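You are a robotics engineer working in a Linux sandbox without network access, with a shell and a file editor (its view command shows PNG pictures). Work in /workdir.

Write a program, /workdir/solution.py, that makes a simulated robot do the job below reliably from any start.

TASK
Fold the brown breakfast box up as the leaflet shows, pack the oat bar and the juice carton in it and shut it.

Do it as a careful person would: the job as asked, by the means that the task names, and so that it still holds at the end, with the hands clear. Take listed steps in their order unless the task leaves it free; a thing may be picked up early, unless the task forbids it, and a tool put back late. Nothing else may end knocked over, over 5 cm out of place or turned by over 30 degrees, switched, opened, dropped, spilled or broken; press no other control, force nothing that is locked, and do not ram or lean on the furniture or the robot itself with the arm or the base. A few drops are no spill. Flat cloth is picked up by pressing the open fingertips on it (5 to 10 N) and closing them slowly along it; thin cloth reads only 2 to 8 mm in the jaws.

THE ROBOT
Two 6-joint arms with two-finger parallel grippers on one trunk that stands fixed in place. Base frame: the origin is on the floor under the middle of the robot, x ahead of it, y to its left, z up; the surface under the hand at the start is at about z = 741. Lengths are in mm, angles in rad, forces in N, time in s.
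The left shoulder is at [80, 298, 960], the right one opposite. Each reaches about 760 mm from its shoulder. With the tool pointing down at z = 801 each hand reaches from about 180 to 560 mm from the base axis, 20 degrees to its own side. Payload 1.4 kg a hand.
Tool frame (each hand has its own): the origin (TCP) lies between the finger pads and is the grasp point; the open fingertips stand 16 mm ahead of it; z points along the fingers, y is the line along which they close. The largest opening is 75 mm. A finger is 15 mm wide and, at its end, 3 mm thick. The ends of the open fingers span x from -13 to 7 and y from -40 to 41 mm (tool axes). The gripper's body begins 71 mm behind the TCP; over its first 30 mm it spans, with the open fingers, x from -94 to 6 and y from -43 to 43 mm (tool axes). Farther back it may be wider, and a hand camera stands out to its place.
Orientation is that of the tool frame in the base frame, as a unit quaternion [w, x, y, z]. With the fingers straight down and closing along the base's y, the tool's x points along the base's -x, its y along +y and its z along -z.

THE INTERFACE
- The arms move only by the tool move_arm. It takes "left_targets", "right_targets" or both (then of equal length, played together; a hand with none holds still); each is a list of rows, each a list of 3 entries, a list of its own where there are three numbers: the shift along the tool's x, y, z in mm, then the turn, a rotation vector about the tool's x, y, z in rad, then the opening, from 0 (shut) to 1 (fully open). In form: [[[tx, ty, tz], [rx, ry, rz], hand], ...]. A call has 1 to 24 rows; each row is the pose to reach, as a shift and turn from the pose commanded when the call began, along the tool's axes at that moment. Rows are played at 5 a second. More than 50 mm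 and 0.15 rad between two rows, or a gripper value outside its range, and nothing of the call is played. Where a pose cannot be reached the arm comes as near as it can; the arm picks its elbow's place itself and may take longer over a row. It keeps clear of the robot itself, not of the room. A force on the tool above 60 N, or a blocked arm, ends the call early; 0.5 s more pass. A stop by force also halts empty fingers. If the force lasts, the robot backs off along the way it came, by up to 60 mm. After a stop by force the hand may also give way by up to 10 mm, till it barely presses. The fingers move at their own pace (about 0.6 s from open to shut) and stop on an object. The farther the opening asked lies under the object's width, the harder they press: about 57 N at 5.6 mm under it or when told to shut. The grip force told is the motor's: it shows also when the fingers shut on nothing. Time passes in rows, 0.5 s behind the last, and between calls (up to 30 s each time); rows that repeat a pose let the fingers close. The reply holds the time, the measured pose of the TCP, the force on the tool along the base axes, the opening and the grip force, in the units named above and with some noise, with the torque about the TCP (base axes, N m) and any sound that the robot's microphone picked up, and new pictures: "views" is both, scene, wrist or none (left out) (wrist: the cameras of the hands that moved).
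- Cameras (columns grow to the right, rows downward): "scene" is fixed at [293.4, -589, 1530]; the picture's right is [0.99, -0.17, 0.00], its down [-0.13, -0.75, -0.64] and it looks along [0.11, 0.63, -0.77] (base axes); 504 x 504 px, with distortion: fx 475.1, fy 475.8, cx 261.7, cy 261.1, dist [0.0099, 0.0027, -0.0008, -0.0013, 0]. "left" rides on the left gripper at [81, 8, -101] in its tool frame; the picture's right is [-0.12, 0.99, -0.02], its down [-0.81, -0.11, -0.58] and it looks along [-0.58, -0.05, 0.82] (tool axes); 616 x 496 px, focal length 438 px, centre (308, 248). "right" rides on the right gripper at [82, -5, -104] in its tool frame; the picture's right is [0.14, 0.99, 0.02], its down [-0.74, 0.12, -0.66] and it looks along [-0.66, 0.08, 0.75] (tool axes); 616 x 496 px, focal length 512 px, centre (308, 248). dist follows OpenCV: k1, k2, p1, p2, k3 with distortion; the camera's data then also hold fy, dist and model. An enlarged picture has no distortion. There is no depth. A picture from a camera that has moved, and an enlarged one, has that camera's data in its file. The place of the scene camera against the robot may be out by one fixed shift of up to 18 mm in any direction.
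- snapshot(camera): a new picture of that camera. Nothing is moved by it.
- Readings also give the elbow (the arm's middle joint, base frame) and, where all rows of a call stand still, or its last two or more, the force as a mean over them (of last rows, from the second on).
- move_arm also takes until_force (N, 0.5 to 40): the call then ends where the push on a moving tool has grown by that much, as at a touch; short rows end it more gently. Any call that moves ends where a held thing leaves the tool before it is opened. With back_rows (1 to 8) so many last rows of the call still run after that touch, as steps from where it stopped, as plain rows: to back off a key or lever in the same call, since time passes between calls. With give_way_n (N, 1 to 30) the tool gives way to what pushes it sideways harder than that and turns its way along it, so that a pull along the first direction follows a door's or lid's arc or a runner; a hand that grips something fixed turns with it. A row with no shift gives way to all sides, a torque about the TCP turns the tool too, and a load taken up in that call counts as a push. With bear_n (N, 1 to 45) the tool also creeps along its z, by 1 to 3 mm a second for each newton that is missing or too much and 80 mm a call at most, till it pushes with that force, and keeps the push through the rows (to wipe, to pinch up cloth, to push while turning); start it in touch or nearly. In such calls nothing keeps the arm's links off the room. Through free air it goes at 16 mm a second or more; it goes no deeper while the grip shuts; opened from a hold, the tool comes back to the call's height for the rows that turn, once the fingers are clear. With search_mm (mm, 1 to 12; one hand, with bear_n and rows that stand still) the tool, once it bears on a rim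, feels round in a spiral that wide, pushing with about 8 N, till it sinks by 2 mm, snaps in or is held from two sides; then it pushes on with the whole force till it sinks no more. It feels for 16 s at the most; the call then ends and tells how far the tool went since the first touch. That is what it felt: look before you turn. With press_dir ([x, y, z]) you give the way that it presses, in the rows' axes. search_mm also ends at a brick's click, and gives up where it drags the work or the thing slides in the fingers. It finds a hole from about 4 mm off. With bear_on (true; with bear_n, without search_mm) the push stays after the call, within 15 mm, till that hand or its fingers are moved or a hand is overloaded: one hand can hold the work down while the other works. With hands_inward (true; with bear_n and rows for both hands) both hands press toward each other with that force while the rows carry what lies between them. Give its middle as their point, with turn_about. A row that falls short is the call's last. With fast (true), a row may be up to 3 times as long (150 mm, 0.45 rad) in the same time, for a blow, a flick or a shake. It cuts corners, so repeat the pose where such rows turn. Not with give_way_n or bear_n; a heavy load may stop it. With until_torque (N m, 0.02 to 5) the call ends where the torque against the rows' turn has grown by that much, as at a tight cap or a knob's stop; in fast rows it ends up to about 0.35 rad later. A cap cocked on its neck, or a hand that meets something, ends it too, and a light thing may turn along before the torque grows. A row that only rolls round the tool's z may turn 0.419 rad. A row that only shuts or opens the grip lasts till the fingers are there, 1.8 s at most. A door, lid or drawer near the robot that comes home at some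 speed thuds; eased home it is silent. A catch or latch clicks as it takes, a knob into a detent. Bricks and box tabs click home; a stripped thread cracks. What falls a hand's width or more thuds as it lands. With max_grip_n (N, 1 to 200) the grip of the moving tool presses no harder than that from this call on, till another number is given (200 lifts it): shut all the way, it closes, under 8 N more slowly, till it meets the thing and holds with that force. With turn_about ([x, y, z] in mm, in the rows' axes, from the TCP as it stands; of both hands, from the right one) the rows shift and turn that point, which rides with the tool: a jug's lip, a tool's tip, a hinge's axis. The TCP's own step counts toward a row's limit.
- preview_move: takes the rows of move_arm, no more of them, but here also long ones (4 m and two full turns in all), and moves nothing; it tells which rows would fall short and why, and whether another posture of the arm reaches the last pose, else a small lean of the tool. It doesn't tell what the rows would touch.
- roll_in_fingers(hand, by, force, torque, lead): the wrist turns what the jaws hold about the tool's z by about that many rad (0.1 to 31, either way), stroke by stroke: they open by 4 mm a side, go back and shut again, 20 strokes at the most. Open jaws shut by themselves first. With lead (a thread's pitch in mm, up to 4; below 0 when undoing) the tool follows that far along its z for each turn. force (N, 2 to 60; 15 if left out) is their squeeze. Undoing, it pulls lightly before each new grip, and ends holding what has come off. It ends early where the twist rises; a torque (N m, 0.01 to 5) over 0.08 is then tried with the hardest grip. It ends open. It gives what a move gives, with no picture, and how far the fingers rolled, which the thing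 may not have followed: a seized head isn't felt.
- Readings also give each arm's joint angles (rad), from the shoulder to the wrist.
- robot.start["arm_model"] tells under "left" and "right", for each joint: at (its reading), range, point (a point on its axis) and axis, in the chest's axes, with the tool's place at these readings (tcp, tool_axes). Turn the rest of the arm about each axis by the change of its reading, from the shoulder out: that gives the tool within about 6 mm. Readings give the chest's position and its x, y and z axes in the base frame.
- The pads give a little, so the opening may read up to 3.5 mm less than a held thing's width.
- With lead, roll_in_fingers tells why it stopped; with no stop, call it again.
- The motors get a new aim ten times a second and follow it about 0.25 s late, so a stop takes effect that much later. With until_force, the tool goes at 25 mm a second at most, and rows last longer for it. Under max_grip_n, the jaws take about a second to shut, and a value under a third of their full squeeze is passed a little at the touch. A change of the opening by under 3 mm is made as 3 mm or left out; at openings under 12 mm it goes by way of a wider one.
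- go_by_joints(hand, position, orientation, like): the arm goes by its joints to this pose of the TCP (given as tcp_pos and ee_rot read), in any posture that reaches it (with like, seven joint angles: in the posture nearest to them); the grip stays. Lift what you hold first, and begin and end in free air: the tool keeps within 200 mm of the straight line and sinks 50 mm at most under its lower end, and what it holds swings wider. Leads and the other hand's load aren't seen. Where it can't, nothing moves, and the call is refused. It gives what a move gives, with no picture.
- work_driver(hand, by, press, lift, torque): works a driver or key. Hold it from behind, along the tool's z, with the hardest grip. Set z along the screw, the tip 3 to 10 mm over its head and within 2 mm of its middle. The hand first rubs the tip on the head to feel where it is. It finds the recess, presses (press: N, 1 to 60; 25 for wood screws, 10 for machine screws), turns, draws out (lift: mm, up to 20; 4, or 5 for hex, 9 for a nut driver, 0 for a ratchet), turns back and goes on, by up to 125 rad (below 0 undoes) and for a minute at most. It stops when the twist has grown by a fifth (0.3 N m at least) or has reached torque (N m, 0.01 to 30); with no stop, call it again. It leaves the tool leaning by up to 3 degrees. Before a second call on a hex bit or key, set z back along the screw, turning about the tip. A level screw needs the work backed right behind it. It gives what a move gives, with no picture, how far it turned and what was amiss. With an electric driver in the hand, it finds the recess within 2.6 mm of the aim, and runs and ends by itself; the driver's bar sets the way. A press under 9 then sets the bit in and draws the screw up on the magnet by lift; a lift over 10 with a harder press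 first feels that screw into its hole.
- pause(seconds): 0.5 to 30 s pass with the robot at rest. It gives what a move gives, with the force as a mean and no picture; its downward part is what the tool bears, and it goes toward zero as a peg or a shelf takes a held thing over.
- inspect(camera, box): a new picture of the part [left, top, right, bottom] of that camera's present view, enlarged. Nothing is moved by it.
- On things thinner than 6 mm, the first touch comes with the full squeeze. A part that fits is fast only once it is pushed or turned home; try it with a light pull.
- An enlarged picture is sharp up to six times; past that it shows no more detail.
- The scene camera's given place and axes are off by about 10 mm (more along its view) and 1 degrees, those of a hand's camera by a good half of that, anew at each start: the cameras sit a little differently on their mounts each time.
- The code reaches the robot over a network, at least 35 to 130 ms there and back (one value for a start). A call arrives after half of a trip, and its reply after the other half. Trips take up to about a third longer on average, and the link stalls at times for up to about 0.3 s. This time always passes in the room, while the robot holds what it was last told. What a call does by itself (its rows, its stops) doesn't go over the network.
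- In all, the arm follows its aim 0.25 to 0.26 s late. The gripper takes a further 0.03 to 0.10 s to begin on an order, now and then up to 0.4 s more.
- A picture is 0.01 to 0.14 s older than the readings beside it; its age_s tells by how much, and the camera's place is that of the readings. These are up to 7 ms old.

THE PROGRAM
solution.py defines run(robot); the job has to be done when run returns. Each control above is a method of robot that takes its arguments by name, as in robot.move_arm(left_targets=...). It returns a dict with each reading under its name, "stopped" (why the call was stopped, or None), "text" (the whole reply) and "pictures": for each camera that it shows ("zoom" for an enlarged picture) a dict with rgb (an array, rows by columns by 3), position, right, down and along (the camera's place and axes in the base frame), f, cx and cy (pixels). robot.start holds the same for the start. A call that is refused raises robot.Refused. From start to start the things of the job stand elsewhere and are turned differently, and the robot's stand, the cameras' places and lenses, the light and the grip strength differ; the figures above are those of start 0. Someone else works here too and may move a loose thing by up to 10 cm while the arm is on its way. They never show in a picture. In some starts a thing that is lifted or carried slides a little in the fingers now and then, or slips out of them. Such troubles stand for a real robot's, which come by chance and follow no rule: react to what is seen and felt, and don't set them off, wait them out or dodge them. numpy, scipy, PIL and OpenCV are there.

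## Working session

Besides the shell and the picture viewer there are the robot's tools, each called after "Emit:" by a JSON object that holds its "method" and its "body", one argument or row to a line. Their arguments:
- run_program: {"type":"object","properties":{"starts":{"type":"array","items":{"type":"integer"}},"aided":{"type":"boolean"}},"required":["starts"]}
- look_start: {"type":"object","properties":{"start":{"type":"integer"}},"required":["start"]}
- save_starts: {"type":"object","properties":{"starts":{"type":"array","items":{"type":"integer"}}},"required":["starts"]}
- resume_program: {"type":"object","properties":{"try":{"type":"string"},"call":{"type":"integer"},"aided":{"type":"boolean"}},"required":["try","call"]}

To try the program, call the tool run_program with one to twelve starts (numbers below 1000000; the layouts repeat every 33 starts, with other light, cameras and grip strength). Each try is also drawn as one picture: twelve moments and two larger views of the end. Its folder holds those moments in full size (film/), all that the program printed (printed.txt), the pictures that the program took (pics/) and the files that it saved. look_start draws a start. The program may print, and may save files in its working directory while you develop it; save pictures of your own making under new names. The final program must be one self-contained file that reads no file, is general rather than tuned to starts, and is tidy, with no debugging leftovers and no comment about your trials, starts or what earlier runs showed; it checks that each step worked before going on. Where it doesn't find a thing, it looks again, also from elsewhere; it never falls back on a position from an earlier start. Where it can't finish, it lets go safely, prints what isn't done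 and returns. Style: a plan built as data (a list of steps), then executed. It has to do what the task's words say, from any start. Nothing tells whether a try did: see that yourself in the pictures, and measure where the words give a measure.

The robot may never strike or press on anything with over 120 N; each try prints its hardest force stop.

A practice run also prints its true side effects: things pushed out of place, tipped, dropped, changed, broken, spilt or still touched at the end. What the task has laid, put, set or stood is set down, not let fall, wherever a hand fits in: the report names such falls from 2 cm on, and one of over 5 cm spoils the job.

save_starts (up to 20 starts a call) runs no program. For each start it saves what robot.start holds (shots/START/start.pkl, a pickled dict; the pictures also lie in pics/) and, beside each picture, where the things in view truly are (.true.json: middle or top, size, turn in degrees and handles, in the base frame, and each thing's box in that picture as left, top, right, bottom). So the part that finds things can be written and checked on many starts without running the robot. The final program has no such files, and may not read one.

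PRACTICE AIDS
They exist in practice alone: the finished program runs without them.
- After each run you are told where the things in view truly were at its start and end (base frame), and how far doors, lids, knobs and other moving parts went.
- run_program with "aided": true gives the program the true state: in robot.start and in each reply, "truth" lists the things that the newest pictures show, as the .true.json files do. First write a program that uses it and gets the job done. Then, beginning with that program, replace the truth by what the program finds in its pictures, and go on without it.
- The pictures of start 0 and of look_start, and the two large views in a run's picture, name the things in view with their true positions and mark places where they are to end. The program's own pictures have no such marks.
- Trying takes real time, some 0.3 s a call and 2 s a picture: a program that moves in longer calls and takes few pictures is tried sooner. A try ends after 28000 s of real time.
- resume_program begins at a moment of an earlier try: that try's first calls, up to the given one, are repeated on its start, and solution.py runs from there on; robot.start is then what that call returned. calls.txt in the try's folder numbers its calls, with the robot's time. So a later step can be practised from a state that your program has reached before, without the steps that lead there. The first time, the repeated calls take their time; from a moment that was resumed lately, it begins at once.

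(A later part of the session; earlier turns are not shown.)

View /workdir/w/m.png

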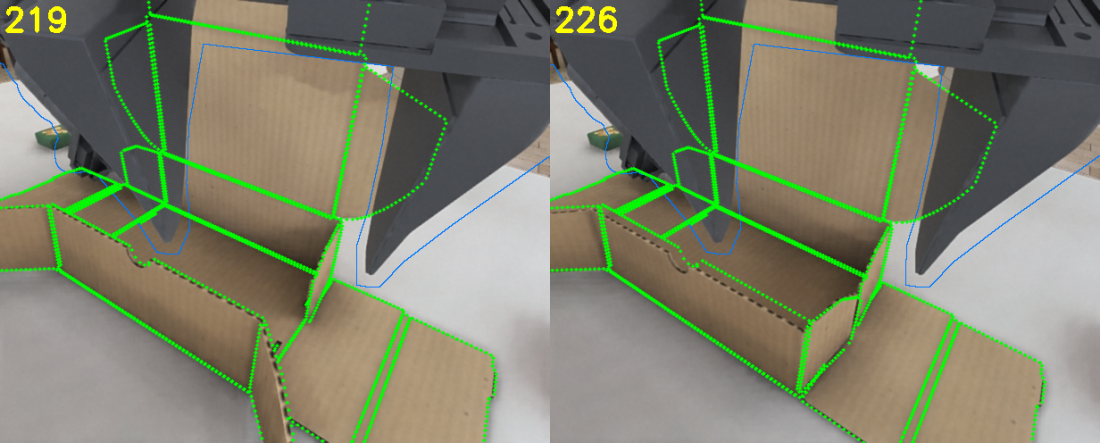

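```bash
cd /workdir && wc -l src/*.py w/dev.py w/lab.py && cat src/a_geom.py src/b_box.py src/f_job.py
```

```text
   116 src/a_geom.py
    94 src/b_box.py
   323 src/c_arm.py
   350 src/d_see.py
    84 src/e_items.py
   112 src/f_job.py
   220 src/g_prepare.py
   147 src/h_walls.py
   102 src/i_sides.py
    34 src/z_plan.py
   120 w/dev.py
   479 w/lab.py
  2181 total
"""Folds the breakfast box, packs the oat bar and the juice carton in it and shuts it.

Lengths are in mm, forces in N, joint angles in rad and all other angles in degrees. Poses are
4 x 4 matrices. The box frame has its origin on the table under the middle of the box's floor,
X toward its right wall, Y toward its lid and Z up. `side` is +1 for right and -1 for left.
"""
import copy
import itertools
from collections import namedtuple

import cv2
import numpy as np
from numpy.linalg import inv, norm
from scipy.optimize import least_squares
from scipy.spatial.transform import Rotation


class Trouble(Exception):
    """A step cannot be carried out as planned."""


# ---------------------------------------------------------------------------------- geometry

def sin(degrees):
    return np.sin(np.radians(degrees))


def cos(degrees):
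    return np.cos(np.radians(degrees))


def wrap(degrees, period=360):
    return (degrees + period / 2) % period - period / 2


def unit(vectors):
    return vectors / (norm(vectors, axis=-1, keepdims=True) + 1e-12)


def shift(x=0., y=0., z=0.):
    pose = np.eye(4)
    pose[:3, 3] = x, y, z
    return pose


def spin(axis, radians):
    """Turns about the x, y or z axis (0, 1, 2), one for each angle given."""
    pose = np.empty(np.shape(radians) + (4, 4))
    pose[...] = np.eye(4)
    i, j = (axis + 1) % 3, (axis + 2) % 3
    pose[..., i, i] = pose[..., j, j] = np.cos(radians)
    pose[..., j, i] = np.sin(radians)
    pose[..., i, j] = -pose[..., j, i]
    return pose


def rx(degrees):
    return spin(0, np.radians(degrees))


def ry(degrees):
    return spin(1, np.radians(degrees))


def rz(degrees):
    return spin(2, np.radians(degrees))


def turn(vector):
    pose = np.eye(4)
    pose[:3, :3] = cv2.Rodrigues(np.array(vector, float))[0]
    return pose


def about(point, rotation):
    return shift(*point) @ rotation @ inv(shift(*point))


def rotvec(pose):
    return Rotation.from_matrix(pose[:3, :3]).as_rotvec()


def heading(pose):
    return np.degrees(np.arctan2(pose[1, 0], pose[0, 0]))


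def apply(pose, points):
    return np.asarray(points, float) @ pose[:3, :3].T + pose[:3, 3]


def blend(start, end, share):
    pose = start @ turn(share * rotvec(inv(start) @ end))
    pose[:3, 3] += share * (end[:3, 3] - start[:3, 3])
    return pose


def apart(first, second):
    """The distance (mm) and the turn (degrees) between two poses."""
    return norm(first[:3, 3] - second[:3, 3]), np.degrees(norm(rotvec(inv(first) @ second)))


BASE = np.eye(4)
DOWN = np.diag([-1., 1, -1, 1])


def aim(camera_side, lean_toward=0, lean=0):
    """A hand pointing down with its camera toward one bearing, its wrist leaning toward another."""
    return rz(lean_toward) @ ry(lean) @ rz(camera_side + 180 - lean_toward) @ DOWN


def mirrored(side, pose):
    """A right hand's pose in the box frame, or for the left side its mirror image."""
    return np.diag([side, 1, 1, 1]) @ pose @ np.diag([1, side, 1, 1])


Block = namedtuple("Block", "pose half")


# ----------------------------------------------------------------------------------- the box

THICK = 3.
NAMES = {1: "right", -1: "left"}
Panel = namedtuple("Panel", "parent outward hinge outline")


def rectangle(x0, x1, y0, y1):
    return np.array([(x0, y0), (x1, y0), (x1, y1), (x0, y1)], float)


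def die_cut():
    """The panels of the flat blank, each after the one that it hangs on."""
    def symmetric(half):
        return half + [(-x, y) for x, y in half[::-1]]

    front = symmetric([(105, -66.5), (105, -135.3), (10.8, -135.3), (9.4, -130), (4.5, -125.2)])
    flap = symmetric([(92.3, 265.3), (92.3, 306), (90.8, 314), (86, 322), (78.5, 326.7), (69.5, 328.4)])
    ear = np.array([(105, 70), (163, 70), (167, 73.8), (167, 117.5), (142, 130.6), (105, 133.2)])
    inner = [(184.1, 63.3), (250.3, 60.6), (250.3, 48.6), (253.3, 46), (253.3, 24), (250.3, 21.7)]
    inner = np.array(inner + [(x, -y) for x, y in inner[::-1]])
    wing = np.array([(97, 138.6), (107, 139.8), (116.5, 144.2), (125, 150.5), (137, 163.3),
                     (148.5, 179), (156.8, 194), (156.8, 237.3), (97, 259)])
    rows = [("floor", None, (0, 0), 0, rectangle(-108.3, 108.3, -66.5, 66.5)),
            ("front wall", "floor", (0, -1), 66.5, front),
            ("back wall", "floor", (0, 1), 66.5, rectangle(-105, 105, 66.5, 135.8)),
            ("lid", "back wall", (0, 1), 135.8, rectangle(-97, 97, 135.8, 265.3)),
            ("flap", "lid", (0, 1), 265.3, flap)]
    for side, name in NAMES.items():
        out, flip = (side, 0), (side, 1)
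        rows += [(f"{name} front ear", "front wall", out, 105, ear * (side, -1)),
                 (f"{name} back ear", "back wall", out, 105, ear * flip),
                 (f"{name} outer wall", "floor", out, 108.3, rectangle(108.3, 177.4, -67.8, 67.8) * flip),
                 (f"{name} wall top", f"{name} outer wall", out, 177.4, rectangle(177.4, 184.1, -63.6, 63.6) * flip),
                 (f"{name} inner wall", f"{name} wall top", out, 184.1, inner * flip),
                 (f"{name} wing", "lid", out, 96.8, wing * flip)]
    panels = {}
    for name, parent, outward, hinge, outline in rows:
        outline = np.array(outline, float)
        anticlockwise = cv2.contourArea(outline.astype("f"), True) > 0
        panels[name] = Panel(parent, np.array([*outward, 0.]), hinge, outline if anticlockwise else outline[::-1])
    return panels


PANELS = die_cut()
CREASES = list(PANELS)[1:]


def crease(name):
    """A point on a panel's crease and the axis that it folds about, in the flat blank."""
    outward = PANELS[name].outward
    return outward * PANELS[name].hinge + (0, 0, THICK / 2), np.array([outward[1], -outward[0], 0])


def folded(angles):
    """For each panel, the pose that takes it from the flat blank to its folded place."""
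    poses = {"floor": np.eye(4)}
    for name in CREASES:
        poses[name] = poses[PANELS[name].parent]
        if angles.get(name):
            point, axis = crease(name)
            fold = turn(axis * np.radians(angles[name]))
            fold[:3, 3] = point - fold[:3, :3] @ point
            poses[name] = poses[name] @ fold
    return poses


def swung(name, *angles):
    """The same for one panel, given the angles of the creases from the floor out to it."""
    return folded(dict(zip([other for other in CREASES if hangs_on(name, other)], angles)))[name]


def hangs_on(name, other):
    return name is not None and (name == other or hangs_on(PANELS[name].parent, other))


class Box:
    """Where the box is believed to be, and how far each crease is believed to be folded."""

    def __init__(self, pose, angles=None):
        self.pose = pose
        self.angles = {**dict.fromkeys(CREASES, 0.), **(angles or {})}

    def panels(self):
        return {name: self.pose @ pose for name, pose in folded(self.angles).items()}

    def blocks(self):
        blocks = []
        for name, pose in self.panels().items():
            low, high = PANELS[name].outline.min(0), PANELS[name].outline.max(0)
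            blocks.append(Block(pose @ shift(*(low + high) / 2, THICK / 2), np.r_[(high - low) / 2, THICK / 2]))
        return blocks


# ----------------------------------------------------------------------------------- the job

ON_TABLE = (8, 8, 1, .3, .3, 2)  # how far a box that stands on the table may be off


class Job:
    """The robot, what it knows of the things, and the moves and looks that the steps are made of."""

    def __init__(self, robot):
        self.rig = Rig(robot)
        self.arms = self.rig.arms
        self.cameras = {side: Camera(arm, robot.start["pictures"][arm.name]) for side, arm in self.arms.items()}
        self.items = breakfast()
        self.box = None
        self.holder = None  # the side whose hand holds the box
        self.level = 755.  # the table is no higher than this, till it has been seen
        self.far = 640.  # up to here the table is known to be free of the leaflet's stand

    def blocks(self):
        table = Block(shift(500, 0, self.level - 50), np.array([400, 900, 50]))
        stand = Block(shift(self.far + 20, 0, self.level) @ ry(20) @ shift(50, 0, 200), np.array([50, 450, 200]))
        things = [item.block() for item in self.items.values() if item.pose is not None]
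        return [table, stand] + things + (self.box.blocks() if self.box else [])

    def stand_at(self, x, y, angle):
        return shift(x, y, self.level) @ rz(angle)

    def bearing(self, side, point):
        """The direction from a point to an arm's shoulder."""
        x, y = self.arms[side].shoulder[:2] - point[:2]
        return np.degrees(np.arctan2(y, x))

    def fly(self, side, pose, opening=None):
        self.rig.travel(self.arms[side], pose, self.blocks(), opening)

    def reach(self, side, pose, opening=None):
        """Goes through free air to a pose in the box frame."""
        self.fly(side, self.box.pose @ pose, opening)

    def rest(self, side):
        self.fly(side, shift(290, -390 * side, 950) @ aim(180), FULL)

    def go(self, side, *path, **options):
        """Goes straight through waypoints in the box frame."""
        self.together({side: path}, **options)

    def together(self, paths, frame=None, **options):
        frame = self.box.pose if frame is None else frame
        self.rig.move({self.arms[side]: path for side, path in paths.items()}, frame, **options)

    def pinch(self, *sides):
        """Shuts the fingers on card."""
        self.together({side: [At(opening=0)] for side in sides}, dwell=3, max_grip_n=200)
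        self.check_pinch(*sides)

    def check_pinch(self, *sides):
        for side in sides:
            if self.arms[side].width < 1.3:
                raise Trouble(f"the {NAMES[side]} hand does not hold the card")

    def let_go(self, side, opening=25, back=70):
        """Unloads a hand, opens it and draws it back along its fingers."""
        arm = self.arms[side]
        self.go(side, At(), At(opening=opening), At(), At(), arm.goal @ shift(z=-back),
                frame=BASE, speed=80, max_grip_n=200)
        if self.holder == side:
            self.holder = None

    def view(self, side):
        name = NAMES[side]
        picture = self.rig.call("snapshot", camera=name)["pictures"][name]
        return View(self.cameras[side], picture, self.arms[-side])

    def face(self, side, point, swing=0, lean_toward=0, lean=0, distance=300):
        """Aims a camera at a point, from as near to the given way as the arm can.

        The swing and the lean's direction count from the bearing of the shoulder.
        """
        arm, bearing = self.arms[side], self.bearing(side, point)
        router = Router(arm, self.arms[-side], self.blocks(), FULL)
        for ease, more in ((1, 0), (.85, 0), (.85, 10), (.6, 10), (.6, -15), (.4, 20), (0, 25), (0, 40)):
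            orientation = aim(bearing + side * swing * ease, bearing + side * lean_toward * ease, lean + more)
            pose = self.cameras[side].tip_to_see(point, orientation, distance)
            q = arm.solve(pose)
            if q is not None and q[1] > -.4 and .45 < q[2] < 2.8 and router.gaps(q[None]).min() > 25:
                self.fly(side, pose, FULL)
                return True
        return False

    def look(self, side, point=(0, 0, 30), creases=None, ways=((0, 0, 15),), loose=ON_TABLE):
        """Finds the box anew, aiming a camera at a point of it. `creases` tells how far each may be off."""
        views = [self.view(side) for way in ways if self.face(side, apply(self.box.pose, point), *way)]
        return self.refit(views or [self.view(side)], creases, loose)

    def refit(self, views, creases=None, loose=ON_TABLE):
        creases = creases or {}
        fit = Fit(self.box, views, loose, creases)
        if min(map(fit.support, ["floor", *creases])) < .75:
            steps = {name: spread / 1.5 for name, spread in creases.items()}
            if fit.support() < .6:
                steps = {"x": 25, "y": 25, "turn": 6, **steps}
            fit = max(fit, Fit(search(self.box, views, steps), views, loose, creases), key=lambda fit: fit.agrees.sum())
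        return self.adopt(fit)

    def adopt(self, fit):
        if fit.support() < .5:
            raise Trouble("the box does not look as expected")
        self.box.pose = fit.box.pose
        self.box.angles.update(fit.box.angles)
        return fit
```

```bash
cd /workdir && cat src/h_walls.py src/i_sides.py src/z_plan.py w/dev.py
```

```text
# ------------------------------------------------------------------- the front and back walls

X, Y, Z = np.eye(3)


def one_finger(point, orientation, toward, opening, force=(0, 0, 0)):
    """The waypoint that puts one fingertip at a point: of the two, the one that lies toward a direction."""
    jaw = np.sign(orientation[:3, 1] @ toward)
    return At(shift(*point) @ orientation @ shift(y=-jaw * opening / 2), opening, force)


def edge_grip(x, y, wrist, camera):
    """A pinch on the flat blank, with the wrist and the camera toward two bearings at right angles."""
    return shift(x, y, THICK / 2) @ aim(camera, wrist, 90)


def tilted(side, angle):
    """Lifts one side of the box by turning it about the floor's other side."""
    return about((-108 * side, 0, 0), ry(-angle * side))


def flick_ear(job, push):
    """Lifts the right back ear off the table, by pushing a fingertip on its edge and drawing it up."""
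    def at(point, force=(0, 0, 0)):
        return one_finger(point, aim(-90, 0, 10), X, 50, force)

    edge = np.array([167, 96, 0.])
    job.reach(1, at(edge + (5, 0, 30)).pose, 50)
    job.go(1, at(edge + (5, 0, 6)), at(edge + 4 * X, -1.5 * Z), *[at(edge, (-push, 0, up)) for up in (-2.5, -1, 0, 1)],
           speed=30)
    folds = [swung("right back ear", 0, angle) for angle in (12, 24, 36, 48, 60)]
    job.go(1, *[at(apply(fold, edge), fold[:3, :3] @ (-push, 0, 1)) for fold in folds],
           at(edge + (-15, 0, 55)), at(edge + (10, 0, 70)), speed=60)
    job.box.angles["right back ear"] = 20


def take_back_ear(job):
    """Pinches the right back ear while the left hand holds the blank down. Gives the grip on the flat wall."""
    ear, angles = "right back ear", job.box.angles
    pin = shift(-40, 15, THICK) @ aim(200, 200, 20)
    job.reach(-1, shift(z=25) @ pin, FULL)
    job.go(-1, pin, At(force=-4 * Z), speed=60)
    for push in (5.5, 7, 8.5, 6.5, 8):
        if angles[ear] < 14 and angles["back wall"] < 15:
            job.go(-1, At(force=-4 * push * Z))
            flick_ear(job, push)
            job.look(1, (110, 60, 0), {ear: 15}, ((-50, 0, 25),))
    if angles[ear] < 14 and angles["back wall"] < 15:
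        raise Trouble("the ear does not come off the table")

    orientation, wall = aim(-90, 0, 45) @ ry(16), swung("back wall", angles["back wall"])
    points = [((185, 103, 35), 36), ((180, 103, 7), 36), ((148, 103, 7), 36)]
    points += [(apply(swung(ear, 0, angle), (105 + out, 103, 0)), opening)
               for out, angle, opening in ((42, 25, 36), (38, 45, 30), (16, 45, 20), (16, 45, 12))]
    path = [one_finger(point, orientation, X, opening) for point, opening in points]
    grip = shift(*apply(swung(ear, 0, 45), (121, 103, THICK / 2))) @ orientation
    job.reach(1, wall @ path[0].pose, 36)
    job.go(1, *path, At(grip, 0), frame=job.box.pose @ wall, speed=80, dwell=3)
    job.go(-1, At(), shift(z=40) @ pin)
    angles[ear] = 45
    job.check_pinch(1)
    return grip


def raise_back_wall(job):
    """The right hand draws the back wall up by its ear; the left takes it over and keeps it upright."""
    def hold(angle, out=0):
        return swung("back wall", angle) @ edge_grip(-93, 123, 148, 58) @ shift(z=-out)

    job.look(1, (60, 40, 0), {"back wall": 3, "right back ear": 3})
    grip = take_back_ear(job)
    job.reach(-1, shift(-260, -30, 110) @ aim(-110))
    job.go(1, *[swung("back wall", angle) @ grip for angle in np.linspace(job.box.angles["back wall"], 73, 7)])
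    job.box.angles["back wall"], job.box.pose = 71, job.stand_at(360, -25, -81)
    job.go(1, swung("back wall", 73) @ grip, speed=60)
    job.look(-1, (-70, 60, 30), {"back wall": 6, "lid": 2}, loose=(12, 12, 2, 2, 1, 4))

    angle = job.box.angles["back wall"]
    job.reach(-1, hold(angle, 80), 40)
    job.go(-1, hold(angle))
    job.pinch(-1)
    job.holder = -1
    job.let_go(1)
    job.together({-1: [hold(between) for between in np.linspace(angle, 94, 4)],
                  1: [shift(260, 0, 120) @ aim(-60, -20, 35)]})
    job.box.pose = job.stand_at(475, -15, -86)
    job.box.angles.update({"back wall": 92, "right back ear": 22})
    job.go(-1, hold(94), speed=50)
    arm = job.arms[-1]
    arm.trim = arm.wanted - arm.q
    job.go(-1, hold(94), At(force=-Z))
    job.look(1, (60, 0, 30), {"back wall": 5, "right back ear": 8, "lid": 2})
    if job.box.angles["back wall"] < 85:
        raise Trouble("the back wall is not upright")


def raise_front_wall(job):
    """The left hand tips the box, so that the right can pinch the front ear and draw the wall up by it."""
    def grip(wall, ear, out=0):
        return swung("right front ear", wall, ear) @ edge_grip(127, -102.5, -42, -132) @ shift(z=-out)

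    held, tilt = inv(job.box.pose) @ job.arms[-1].goal, tilted(1, 8)
    job.reach(1, tilt @ shift(60, 0, 30) @ grip(0, 40), 50)
    job.together({-1: [tilt @ held], 1: [At(), tilt @ shift(50, 0, -14) @ grip(0, 40)]})
    job.go(1, tilt @ shift(8, 0, -14) @ grip(0, 40), At(tilt @ shift(z=-6) @ grip(0, 40), 24),
           At(tilt @ grip(0, 40), 0), speed=50, dwell=3)
    job.together({-1: [At(held, force=-2 * Z)], 1: [grip(0, 52)]}, speed=60)
    job.check_pinch(1, -1)
    job.go(1, *[At(grip(wall, np.interp(wall, (0, 40, 80, 105), (52, 35, -10, -5))), force=-2 * Z)
                for wall in np.linspace(0, 105, 8)])
    job.go(1, grip(80, 0), grip(60, 5), speed=80)
    job.let_go(1)
    job.box.angles.update({"front wall": 52, "right front ear": 0})
    job.look(1, (60, -30, 30), {"front wall": 10, "right front ear": 12, "back wall": 3})
    if job.box.angles["front wall"] < 35:
        raise Trouble("the front wall did not come up")


def crease_front_wall(job):
    """Presses the front wall far over, so that it stands upright when it has sprung back."""
    def pose(y, z, lean):
        return shift(-35, y, z) @ ry(12) @ aim(0, -90, lean)

    def on_wall(angle):
        return pose(*apply(swung("front wall", angle), (0, -122.5, -1.5))[1:], np.interp(angle, (40, 140), (25, 12)))

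    def push(angle):
        return np.interp(angle, (50, 90, 138, 142, 150), (0, 3.5, 6, 10, 20)) * apply(rx(-min(angle, 150)), Z)

    def press(angles, speed):
        job.together({1: [At(on_wall(angle), force=push(angle)) for angle in angles],
                      -1: [At(force=(0, min(0, .5 - push(angle) @ (0, 1, .4 * (angle > 90))), -1)) for angle in angles]},
                     speed=speed)

    job.reach(1, pose(-135, 100, 15), 0)
    job.go(1, pose(-130, 25, 22))
    press((55, 65, 78, 90, 100, 110, 120, 130, 138), 60)
    press((142, 150, 160), 40)
    job.rig.call("pause", seconds=15)
    press((130, 115), 50)
    job.together({1: [on_wall(angle) for angle in (100, 85, 70, 60)] + [pose(-110, 120, 15)], -1: [At(force=-Z)]}, speed=50)
    job.box.angles.update({"front wall": 97, "right front ear": -43, "left front ear": -43})
    job.look(1, (60, -30, 30), {"front wall": 8, "right front ear": 15, "left front ear": 15, "back wall": 3})
    if job.box.angles["front wall"] < 86:
        raise Trouble("the front wall does not stay upright")


# ------------------------------------------------------------------- the ears and side walls

ENDS = {1: "back", -1: "front"}
# For the right hand, with the ear at 0, 45, 100 and 145 degrees: camera's side, way of the lean, lean.
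EAR_AIMS = {1: [(-115, -14, 54), (-115, -8, 49), (-130, -30, 47), (-135, -60, 42)],
            -1: [(-150, -75, 22), (-135, -37, 42), (-130, -20, 42), (-130, -10, 42)]}


def fold_ear(job, side, end):
    """Sweeps an ear far into the box with the shut fingers, so that it springs back to about square."""
    def at(angle, out=47, up=20):
        point = apply(swung(ear, angles[wall], angle), (side * (105 + out), end * (66.5 + up), -2.5))
        way = [np.interp(angle, (0, 45, 100, 145), column) for column in zip(*EAR_AIMS[end])]
        return shift(*point) @ mirrored(side, aim(*way))

    wall, ear, angles = f"{ENDS[end]} wall", f"{NAMES[side]} {ENDS[end]} ear", job.box.angles
    if job.holder < 0 and abs(angles["back wall"] - 89.5) > 1:
        held = inv(job.box.pose) @ job.arms[-1].goal
        job.go(-1, At(swung("back wall", 89.5 - angles["back wall"]) @ held, force=-2 * Z))
        angles["back wall"] = 89.5
    start = angles[ear]
    if end > 0:
        approach = [at(start, 100, 70), at(start - 20, 95, 30), at(start - 30)]
    else:
        approach = [at(start - 35, 55, 100), at(start - 35, 55)]
    job.reach(side, approach[0], 0)
    job.go(side, *approach)
    job.go(side, *map(at, np.linspace(start - 10, 147, 9)), speed=70)
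    job.rig.call("pause", seconds=10)
    job.go(side, *map(at, np.linspace(130, 55, 5)), shift(45 * side, 0, 65) @ at(55), speed=80)
    angles[ear] = 83
    job.look(side, (80 * side, 0, 30), {ear: 8, "front wall": 3, "back wall": 3})


def side_wall_finger(side, x, y, z, lean, back, opening, force=(0, 0, 0)):
    """A waypoint for the finger that faces the middle of the box, given as for the right hand."""
    at = one_finger((x, y, z), ry(lean) @ rx(back) @ aim(-90), -X, opening)
    return At(mirrored(side, at.pose), opening, np.multiply(force, (side, 1, 1)))


def roll_side_wall(job, side):
    """Scoops a side wall up, rolls its inner part over the ears and draws it in between the fingers."""
    def under(x, z, lean):
        return side_wall_finger(side, x, 0, z, lean, 25, 0)

    def on_wall(outer, inner, lean, opening, push):
        fold = swung("right inner wall", outer, inner / 2, inner / 2)
        return side_wall_finger(side, *apply(fold, (230, 15, -1.5)), lean, 38, opening, push * fold[:3, 2])

    held = inv(job.box.pose) @ job.arms[-side].goal
    job.reach(side, under(275, 60, 45).pose, 0)
    job.together({-side: [tilted(side, 7) @ held], side: [At(), under(268, 10, 52)]})
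    job.go(side, under(232, 10, 52), speed=60)
    job.together({-side: [At(tilted(side, -1) @ held, force=-6 * Z)], side: [under(225, 30, 55)]}, speed=60)
    job.go(side, *itertools.starmap(on_wall, [(20, 35, 58, 0, .5), (40, 30, 58, 0, 1), (60, 20, 55, 0, 1),
                                              (78, 12, 52, 0, 1), (90, 10, 50, 0, 1.5)]), speed=80)
    job.go(side, *itertools.starmap(on_wall, [(90, 30, 42, 0, 1.5), (90, 50, 30, 20, 1.5), (90, 70, 15, 50, 2),
                                              (90, 90, 10, 75, 2), (90, 105, 8, 70, 2), (90, 120, 4, 64, 2),
                                              (90, 135, 0, 58, 2)]),
           side_wall_finger(side, 68, 15, 26, 0, 38, 54, -2 * Z), speed=60)
    job.go(side, *[side_wall_finger(side, x, 15, 27, 0, 38, opening)
                   for x, opening in ((69, 42), (79, 32), (89, 22), (96, 14))], dwell=1)
    job.go(side, side_wall_finger(side, 104, 15, 28, 0, 38, 0), dwell=3)
    name = NAMES[side]
    job.box.angles.update({f"{name} {part}": 90 for part in ("outer wall", "wall top", "inner wall", "front ear", "back ear")})
    mark(job, "tabs")
    seat_tabs(job, side)


def seat_tabs(job, side):
    """Presses the wall's top down with the palm while the fingers guide the tabs to their slots."""
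    def at(z, opening, down=0):
        return At(mirrored(side, shift(104.5, 24, z) @ rx(46) @ aim(-90)), opening, -down * Z)

    clicks = job.rig.clicks
    job.go(side, At(opening=15), At(), at(32, 15), at(21, 15), at(21, 15, 12), speed=25)
    for opening in (10.5, 9.5, 8.5, 7.5, 6.5, 5):
        angs(job, side)
        job.go(side, at(21, opening, 12), dwell=5)
        angs(job, side)
        if job.rig.clicks >= clicks + 2:
            break
        job.go(side, at(23, opening), at(23, 15), At(), At(), at(21, 15, 12))
    job.go(side, at(21, None), at(21, 24), At(), at(110, 24), speed=80)
    job.look(side, (60 * side, 0, 30), {"front wall": 3, "back wall": 3})
    if job.rig.clicks < clicks + 2:
        raise Trouble("the tabs did not click")


def hold_side_wall(job, side, x, y, angle):
    """Takes the box over by a finished side wall and sets it at a place."""
    grip = shift(105 * side, -5, 35) @ rx(39) @ aim(-90)
    job.reach(side, grip @ shift(z=-70), 30)
    job.go(side, grip)
    job.pinch(side)
    if job.holder == -side:
        job.let_go(-side, 30, 90)
    job.holder, job.box.pose = side, job.stand_at(x, y, angle)
    job.go(side, At(grip, force=-4 * Z), speed=40)
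    job.look(-side, (-70 * side, 0, 30), {"front wall": 3, "back wall": 3, "left front ear": 5, "left back ear": 8})


# ---------------------------------------------------------------------------------- the plan

Step = namedtuple("Step", "title action arguments", defaults=((),))

PLAN = [
    Step("find the things and calibrate", learn_the_place),
    Step("put the oat bar aside", put_aside, ("oat bar",)),
    Step("put the juice carton aside", put_aside, ("juice carton",)),
    Step("square the blank", square_blank),
    Step("lay the oat bar ready", put_aside, ("oat bar",)),
    Step("lay the juice carton ready", put_aside, ("juice carton",)),
    Step("raise the back wall", raise_back_wall),
    Step("raise the front wall", raise_front_wall),
    Step("crease the front wall", crease_front_wall),
    Step("fold the right back ear in", fold_ear, (1, 1)),
    Step("fold the right front ear in", fold_ear, (1, -1)),
    Step("roll the right side wall over its ears", roll_side_wall, (1,)),
    Step("take the box by its right wall", hold_side_wall, (1, 425, 0, -90)),
    Step("fold the left back ear in", fold_ear, (-1, 1)),
    Step("fold the left front ear in", fold_ear, (-1, -1)),
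    Step("roll the left side wall over its ears", roll_side_wall, (-1,)),
]


def run(robot):
    job = Job(robot)
    for number, step in enumerate(PLAN):
        try:
            step.action(job, *step.arguments)
        except Trouble as trouble:
            print(f"Stopped: {trouble}. Not done: " + "; ".join(rest.title for rest in PLAN[number:]) + ".")
            return
# development harness: state persistence, truth comparison, montage
exec(open('/workdir/w/hd.py').read());import os,traceback
short=lambda n:''.join(w[0] for w in n.split()) if n not in('flap','lid') else n
class Dev:n=0;truth={};ims=[];fits=[];W=None;log=None;verbose=0;job=None;fresh=set()
def say(*a,loud=0):
    if Dev.log is None:Dev.log=open('log.txt','w')
    print(*a,file=Dev.log,flush=True)
    if loud or Dev.verbose:print(*a)
_call=Rig.call
def call(s,control,**kw):
    r=_call(s,control,**kw);Dev.n+=1
    t=[l for l in r['text'].split('\n') if l and not l.startswith(('left_','right_','chest','time_s','taken')) and 'joints allow' not in l]
    if t or r['stopped']:say('   !!',Dev.n,t,r['stopped'] or '')
    if r.get('truth'):
        if control!='snapshot' or Dev.moved:Dev.truth={}
        Dev.truth.update({t['name'].replace('brown breakfast box','').strip().replace('tuck flap','flap').replace('lid wing','wing'):t for t in r['truth']})
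    Dev.moved=control!='snapshot'
    return r
Rig.call=call;Dev.moved=1
def true_box():
    T=Dev.truth
    if '' not in T:return None
    t=T[''];Q=[(complex(*p),complex(*T[n]['pivot'][:2])) for n,p in(('front wall',(0,-66.5)),('back wall',(0,66.5)),('left outer wall',(-108.3,0)),('right outer wall',(108.3,0))) if n in T]+[(0,complex(*t['centre'][:2]))]
    a,c=np.array(Q).T;z=((c-c.mean())*np.conj(a-a.mean())).sum()+3300*np.exp(1j*np.radians(t['yaw']));z/=abs(z);o=c.mean()-z*a.mean()
    return shift(o.real,o.imag,t['centre'][2]-1.5)@rz(np.degrees(np.angle(z)))
def addim(im,label=''):
    im=im[::-1,::-1].copy();cv2.putText(im,f'{Dev.n} {label}',(4,34),0,1.2,(255,255,0),3);Dev.ims.append(im)
def flush():
    cv2.imwrite('/workdir/w/m.png',np.zeros((8,8),'uint8'))
    if Dev.ims:
        n=len(Dev.ims)
        for f in('m.png','/workdir/w/m.png'):montage(Dev.ims,2 if n<5 else 3 if n<10 else 4 if n<21 else 5 if n<31 else 6,1100 if n<21 else 1300,f)
        for i,im in enumerate(Dev.ims):cv2.imwrite(f'o{i:02}.jpg',im[...,::-1])
def report(box,was=None):
    o='';B=true_box()
    if was is not None:D=inv(was.pose)@box.pose;o+=f'moved {D[:3,3]} {heading(D):.1f} '
    if B is not None and Dev.W is not None:D=inv(Dev.W@B)@box.pose;o+=f"ERR {D[:3,3]} {heading(D):.1f}"+(f" t{Dev.truth['']['tilt']}" if Dev.truth['']['tilt'] else '')
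    for n in CREASES:
        t=Dev.truth.get(n,{}).get('now');e=box.angles[n]
        if (t is not None and abs(t-e)>3.5) or (was is not None and abs(e-Dev.last.get(n,0))>4):o+=f" {short(n)}={e:.0f}"+('' if t is None else f'({t:.0f})');Dev.last[n]=e
    return o
Dev.last={}
_adopt=Job.adopt
def adopt(s,fit,*a,**k):
    say(f'   # {Dev.n} {fit.support():.2f}/{fit.agrees.sum()}',report(fit.box,s.box))
    for v in fit.views:addim(overlay(v,fit.box))
    if Dev.keep:
        V=[copy.deepcopy(v) for v in fit.views]
        for v in V:v.raw=v.raw.astype('float16')
        dump((Dev.n,V,s.box,fit.box,Dev.truth,Dev.W),f'fit{Dev.n:03}.pkl')
    return _adopt(s,fit,*a,**k)
Job.adopt=adopt;Dev.keep=0
def peek(job,side,box=True):
    v=job.view(side);say(f'   o {Dev.n}',report(job.box));addim(overlay(v,job.box if box else None))
def angs(job,side,names=None):
    job.rig.call('snapshot',camera=NAMES[side]);n=NAMES[side][0]
    say('    ',*[f"{short(k)}={t['now']}" for k,t in sorted(Dev.truth.items()) if 'now' in t and short(k) in (names or ('bw','fw',n+'ow',n+'wt',n+'iw'))])
def scene(job,p=(0,0,60),half=100):
    c=job.rig.call('snapshot',camera='scene')['pictures']['scene'];d=apply(job.box.pose,p)-c['position'];z=d@c['along']
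    u,v=np.clip(np.array([d@c['right'],d@c['down']])/z*c['f']+(c['cx'],c['cy']),half,504-half)
    im=job.rig.call('inspect',camera='scene',box=[int(u-half),int(v-half),int(u+half),int(v+half)])['pictures']['zoom']['rgb'];addim(cv2.resize(im[49:-49],(616,496))[::-1,::-1]);say(f'   s {Dev.n}',report(job.box))
_measure=Item.measure
def measure(s,views,level,*a,**k):
    e=_measure(s,views,level,*a,**k);t=Dev.truth.get(s.name);o=''
    if t and Dev.W is not None and s.pose is not None:o=f"ERR {(s.block().pose[:3,3]-apply(Dev.W,t['centre']))} {wrap(heading(s.pose)-heading(Dev.W)-t['yaw']-90*(s.name[0]=='j'),180):.0f} true size {t['size']}"
    say(f'   i {Dev.n} {s.name} {e:.1f}',*([] if s.pose is None else [s.pose[:2,3],round(heading(s.pose)),s.size]),o)
    for v in views[-1:]:
        im=overlay(v,None)
        if s.pose is not None:cv2.polylines(im,[cv2.convexHull(v.project(apply(s.pose,s.CORNERS*s.size))[0].astype('int32'))],1,(255,0,255),2)
        if Dev.items:addim(im)
    return e
Item.measure=measure;Dev.items=1
_tog=Job.together
def together(s,paths,frame=None,**kw):
    _tog(s,paths,frame,**kw);F=inv(s.box.pose if frame is None else frame);o=[]
    for k in paths:
        a=s.arms[k];g,J=a.statics(a.q);fr=a.friction*(FRICTION+LOAD_FRICTION*abs(g));f=np.linalg.lstsq((J[:3]/STIFFNESS/fr).T,(a.command-a.q+a.sag*g/STIFFNESS)/fr-a.motion,rcond=None)[0]
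        o.append(f"{a.name[0]} {(F@a.goal)[:3,3].round().astype(int)} e{(F@a.tip()-F@a.goal)[:3,3]} f{F[:3,:3]@f} w{a.width}")
    if Dev.moves:say(Dev.n,' | '.join(o))
Job.together=together;Dev.moves=1
class Pk(pickle.Pickler):
    def persistent_id(s,o):
        if isinstance(o,type) and globals().get(o.__name__) is o and o.__name__ in('Job','Rig','Arm','Camera','View','Box','Item','Block','At'):return o.__name__
        if o is Dev.robot:return 'robot'
        if callable(o) and getattr(o,'__name__','')=='<lambda>':return 'lambda'
class Un(pickle.Unpickler):
    def persistent_load(s,k):return Dev.robot if k=='robot' else None if k=='lambda' else globals()[k]
Dev.robot=object()
def dump(o,f):Pk(open(f,'wb')).dump(o)
def undump(f):return Un(open(f,'rb')).load()
def mark(job,name):
    dump((job,Dev.W,Dev.n,Dev.last),f'state_{Dev.n}.pkl');say(f'== {Dev.n}: {name}')
def restore(run,n):
    job,Dev.W,Dev.n,Dev.last=undump(glob.glob(f'/workdir/runs/{run}*/state_{n}.pkl')[0])
    class R:start=pickle.load(open('/workdir/shots/6/start.pkl','rb'))
    new=Job(R)
    for a,b in [(job,new),(job.rig,new.rig)]+[(job.arms[s],new.arms[s]) for s in NAMES]+[(job.items[k],new.items[k]) for k in job.items]:a.__dict__={**b.__dict__,**a.__dict__}
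    for k,i in breakfast().items():
        for a in('colour','grip','weight'):setattr(job.items[k],a,getattr(i,a))
    return job
def develop(robot,first=0,last=99,resume=None,after=None,**opt):
    Dev.robot=robot
    for k,v in opt.items():setattr(Dev,k,v)
    job=restore(*resume) if resume else Job(robot);Dev.job=job;t=time.time()
    if 'before' in opt:opt['before'](job)
    try:
        for i,step in list(enumerate(PLAN))[first:last]:
            mark(job,f'{i} {step.title}');step.action(job,*step.arguments)
            if i==0:
                T=[k for k in robot.start.get('truth',[]) if k['name'].startswith('brown')];Dev.truth={t['name'][20:]:t for t in T};B=true_box()
                if B is None:job.face(1,job.box.pose[:3,3]);job.view(1);B=true_box();job.rest(1)
                if B is not None:Dev.W=job.box.pose@inv(B)
                say('box',job.box.pose[:3,3],round(heading(job.box.pose)),'far',round(job.far))
                for a in job.arms.values():say(a.errors,a.friction,a.sag*100)
        mark(job,'end')
        if after:after(job);mark(job,'end2')
        say(f'done {time.time()-t:.0f}s',loud=1)
    except Trouble as e:say('TROUBLE',Dev.n,e,[f'{f.name}:{f.lineno}' for f in traceback.extract_tb(e.__traceback__) if '/src/' in f.filename][:3],loud=1)
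    except Exception:say(traceback.format_exc()[-900:],loud=1)
    dump((job,Dev.W,Dev.n,Dev.last),'state_last.pkl');flush()
```

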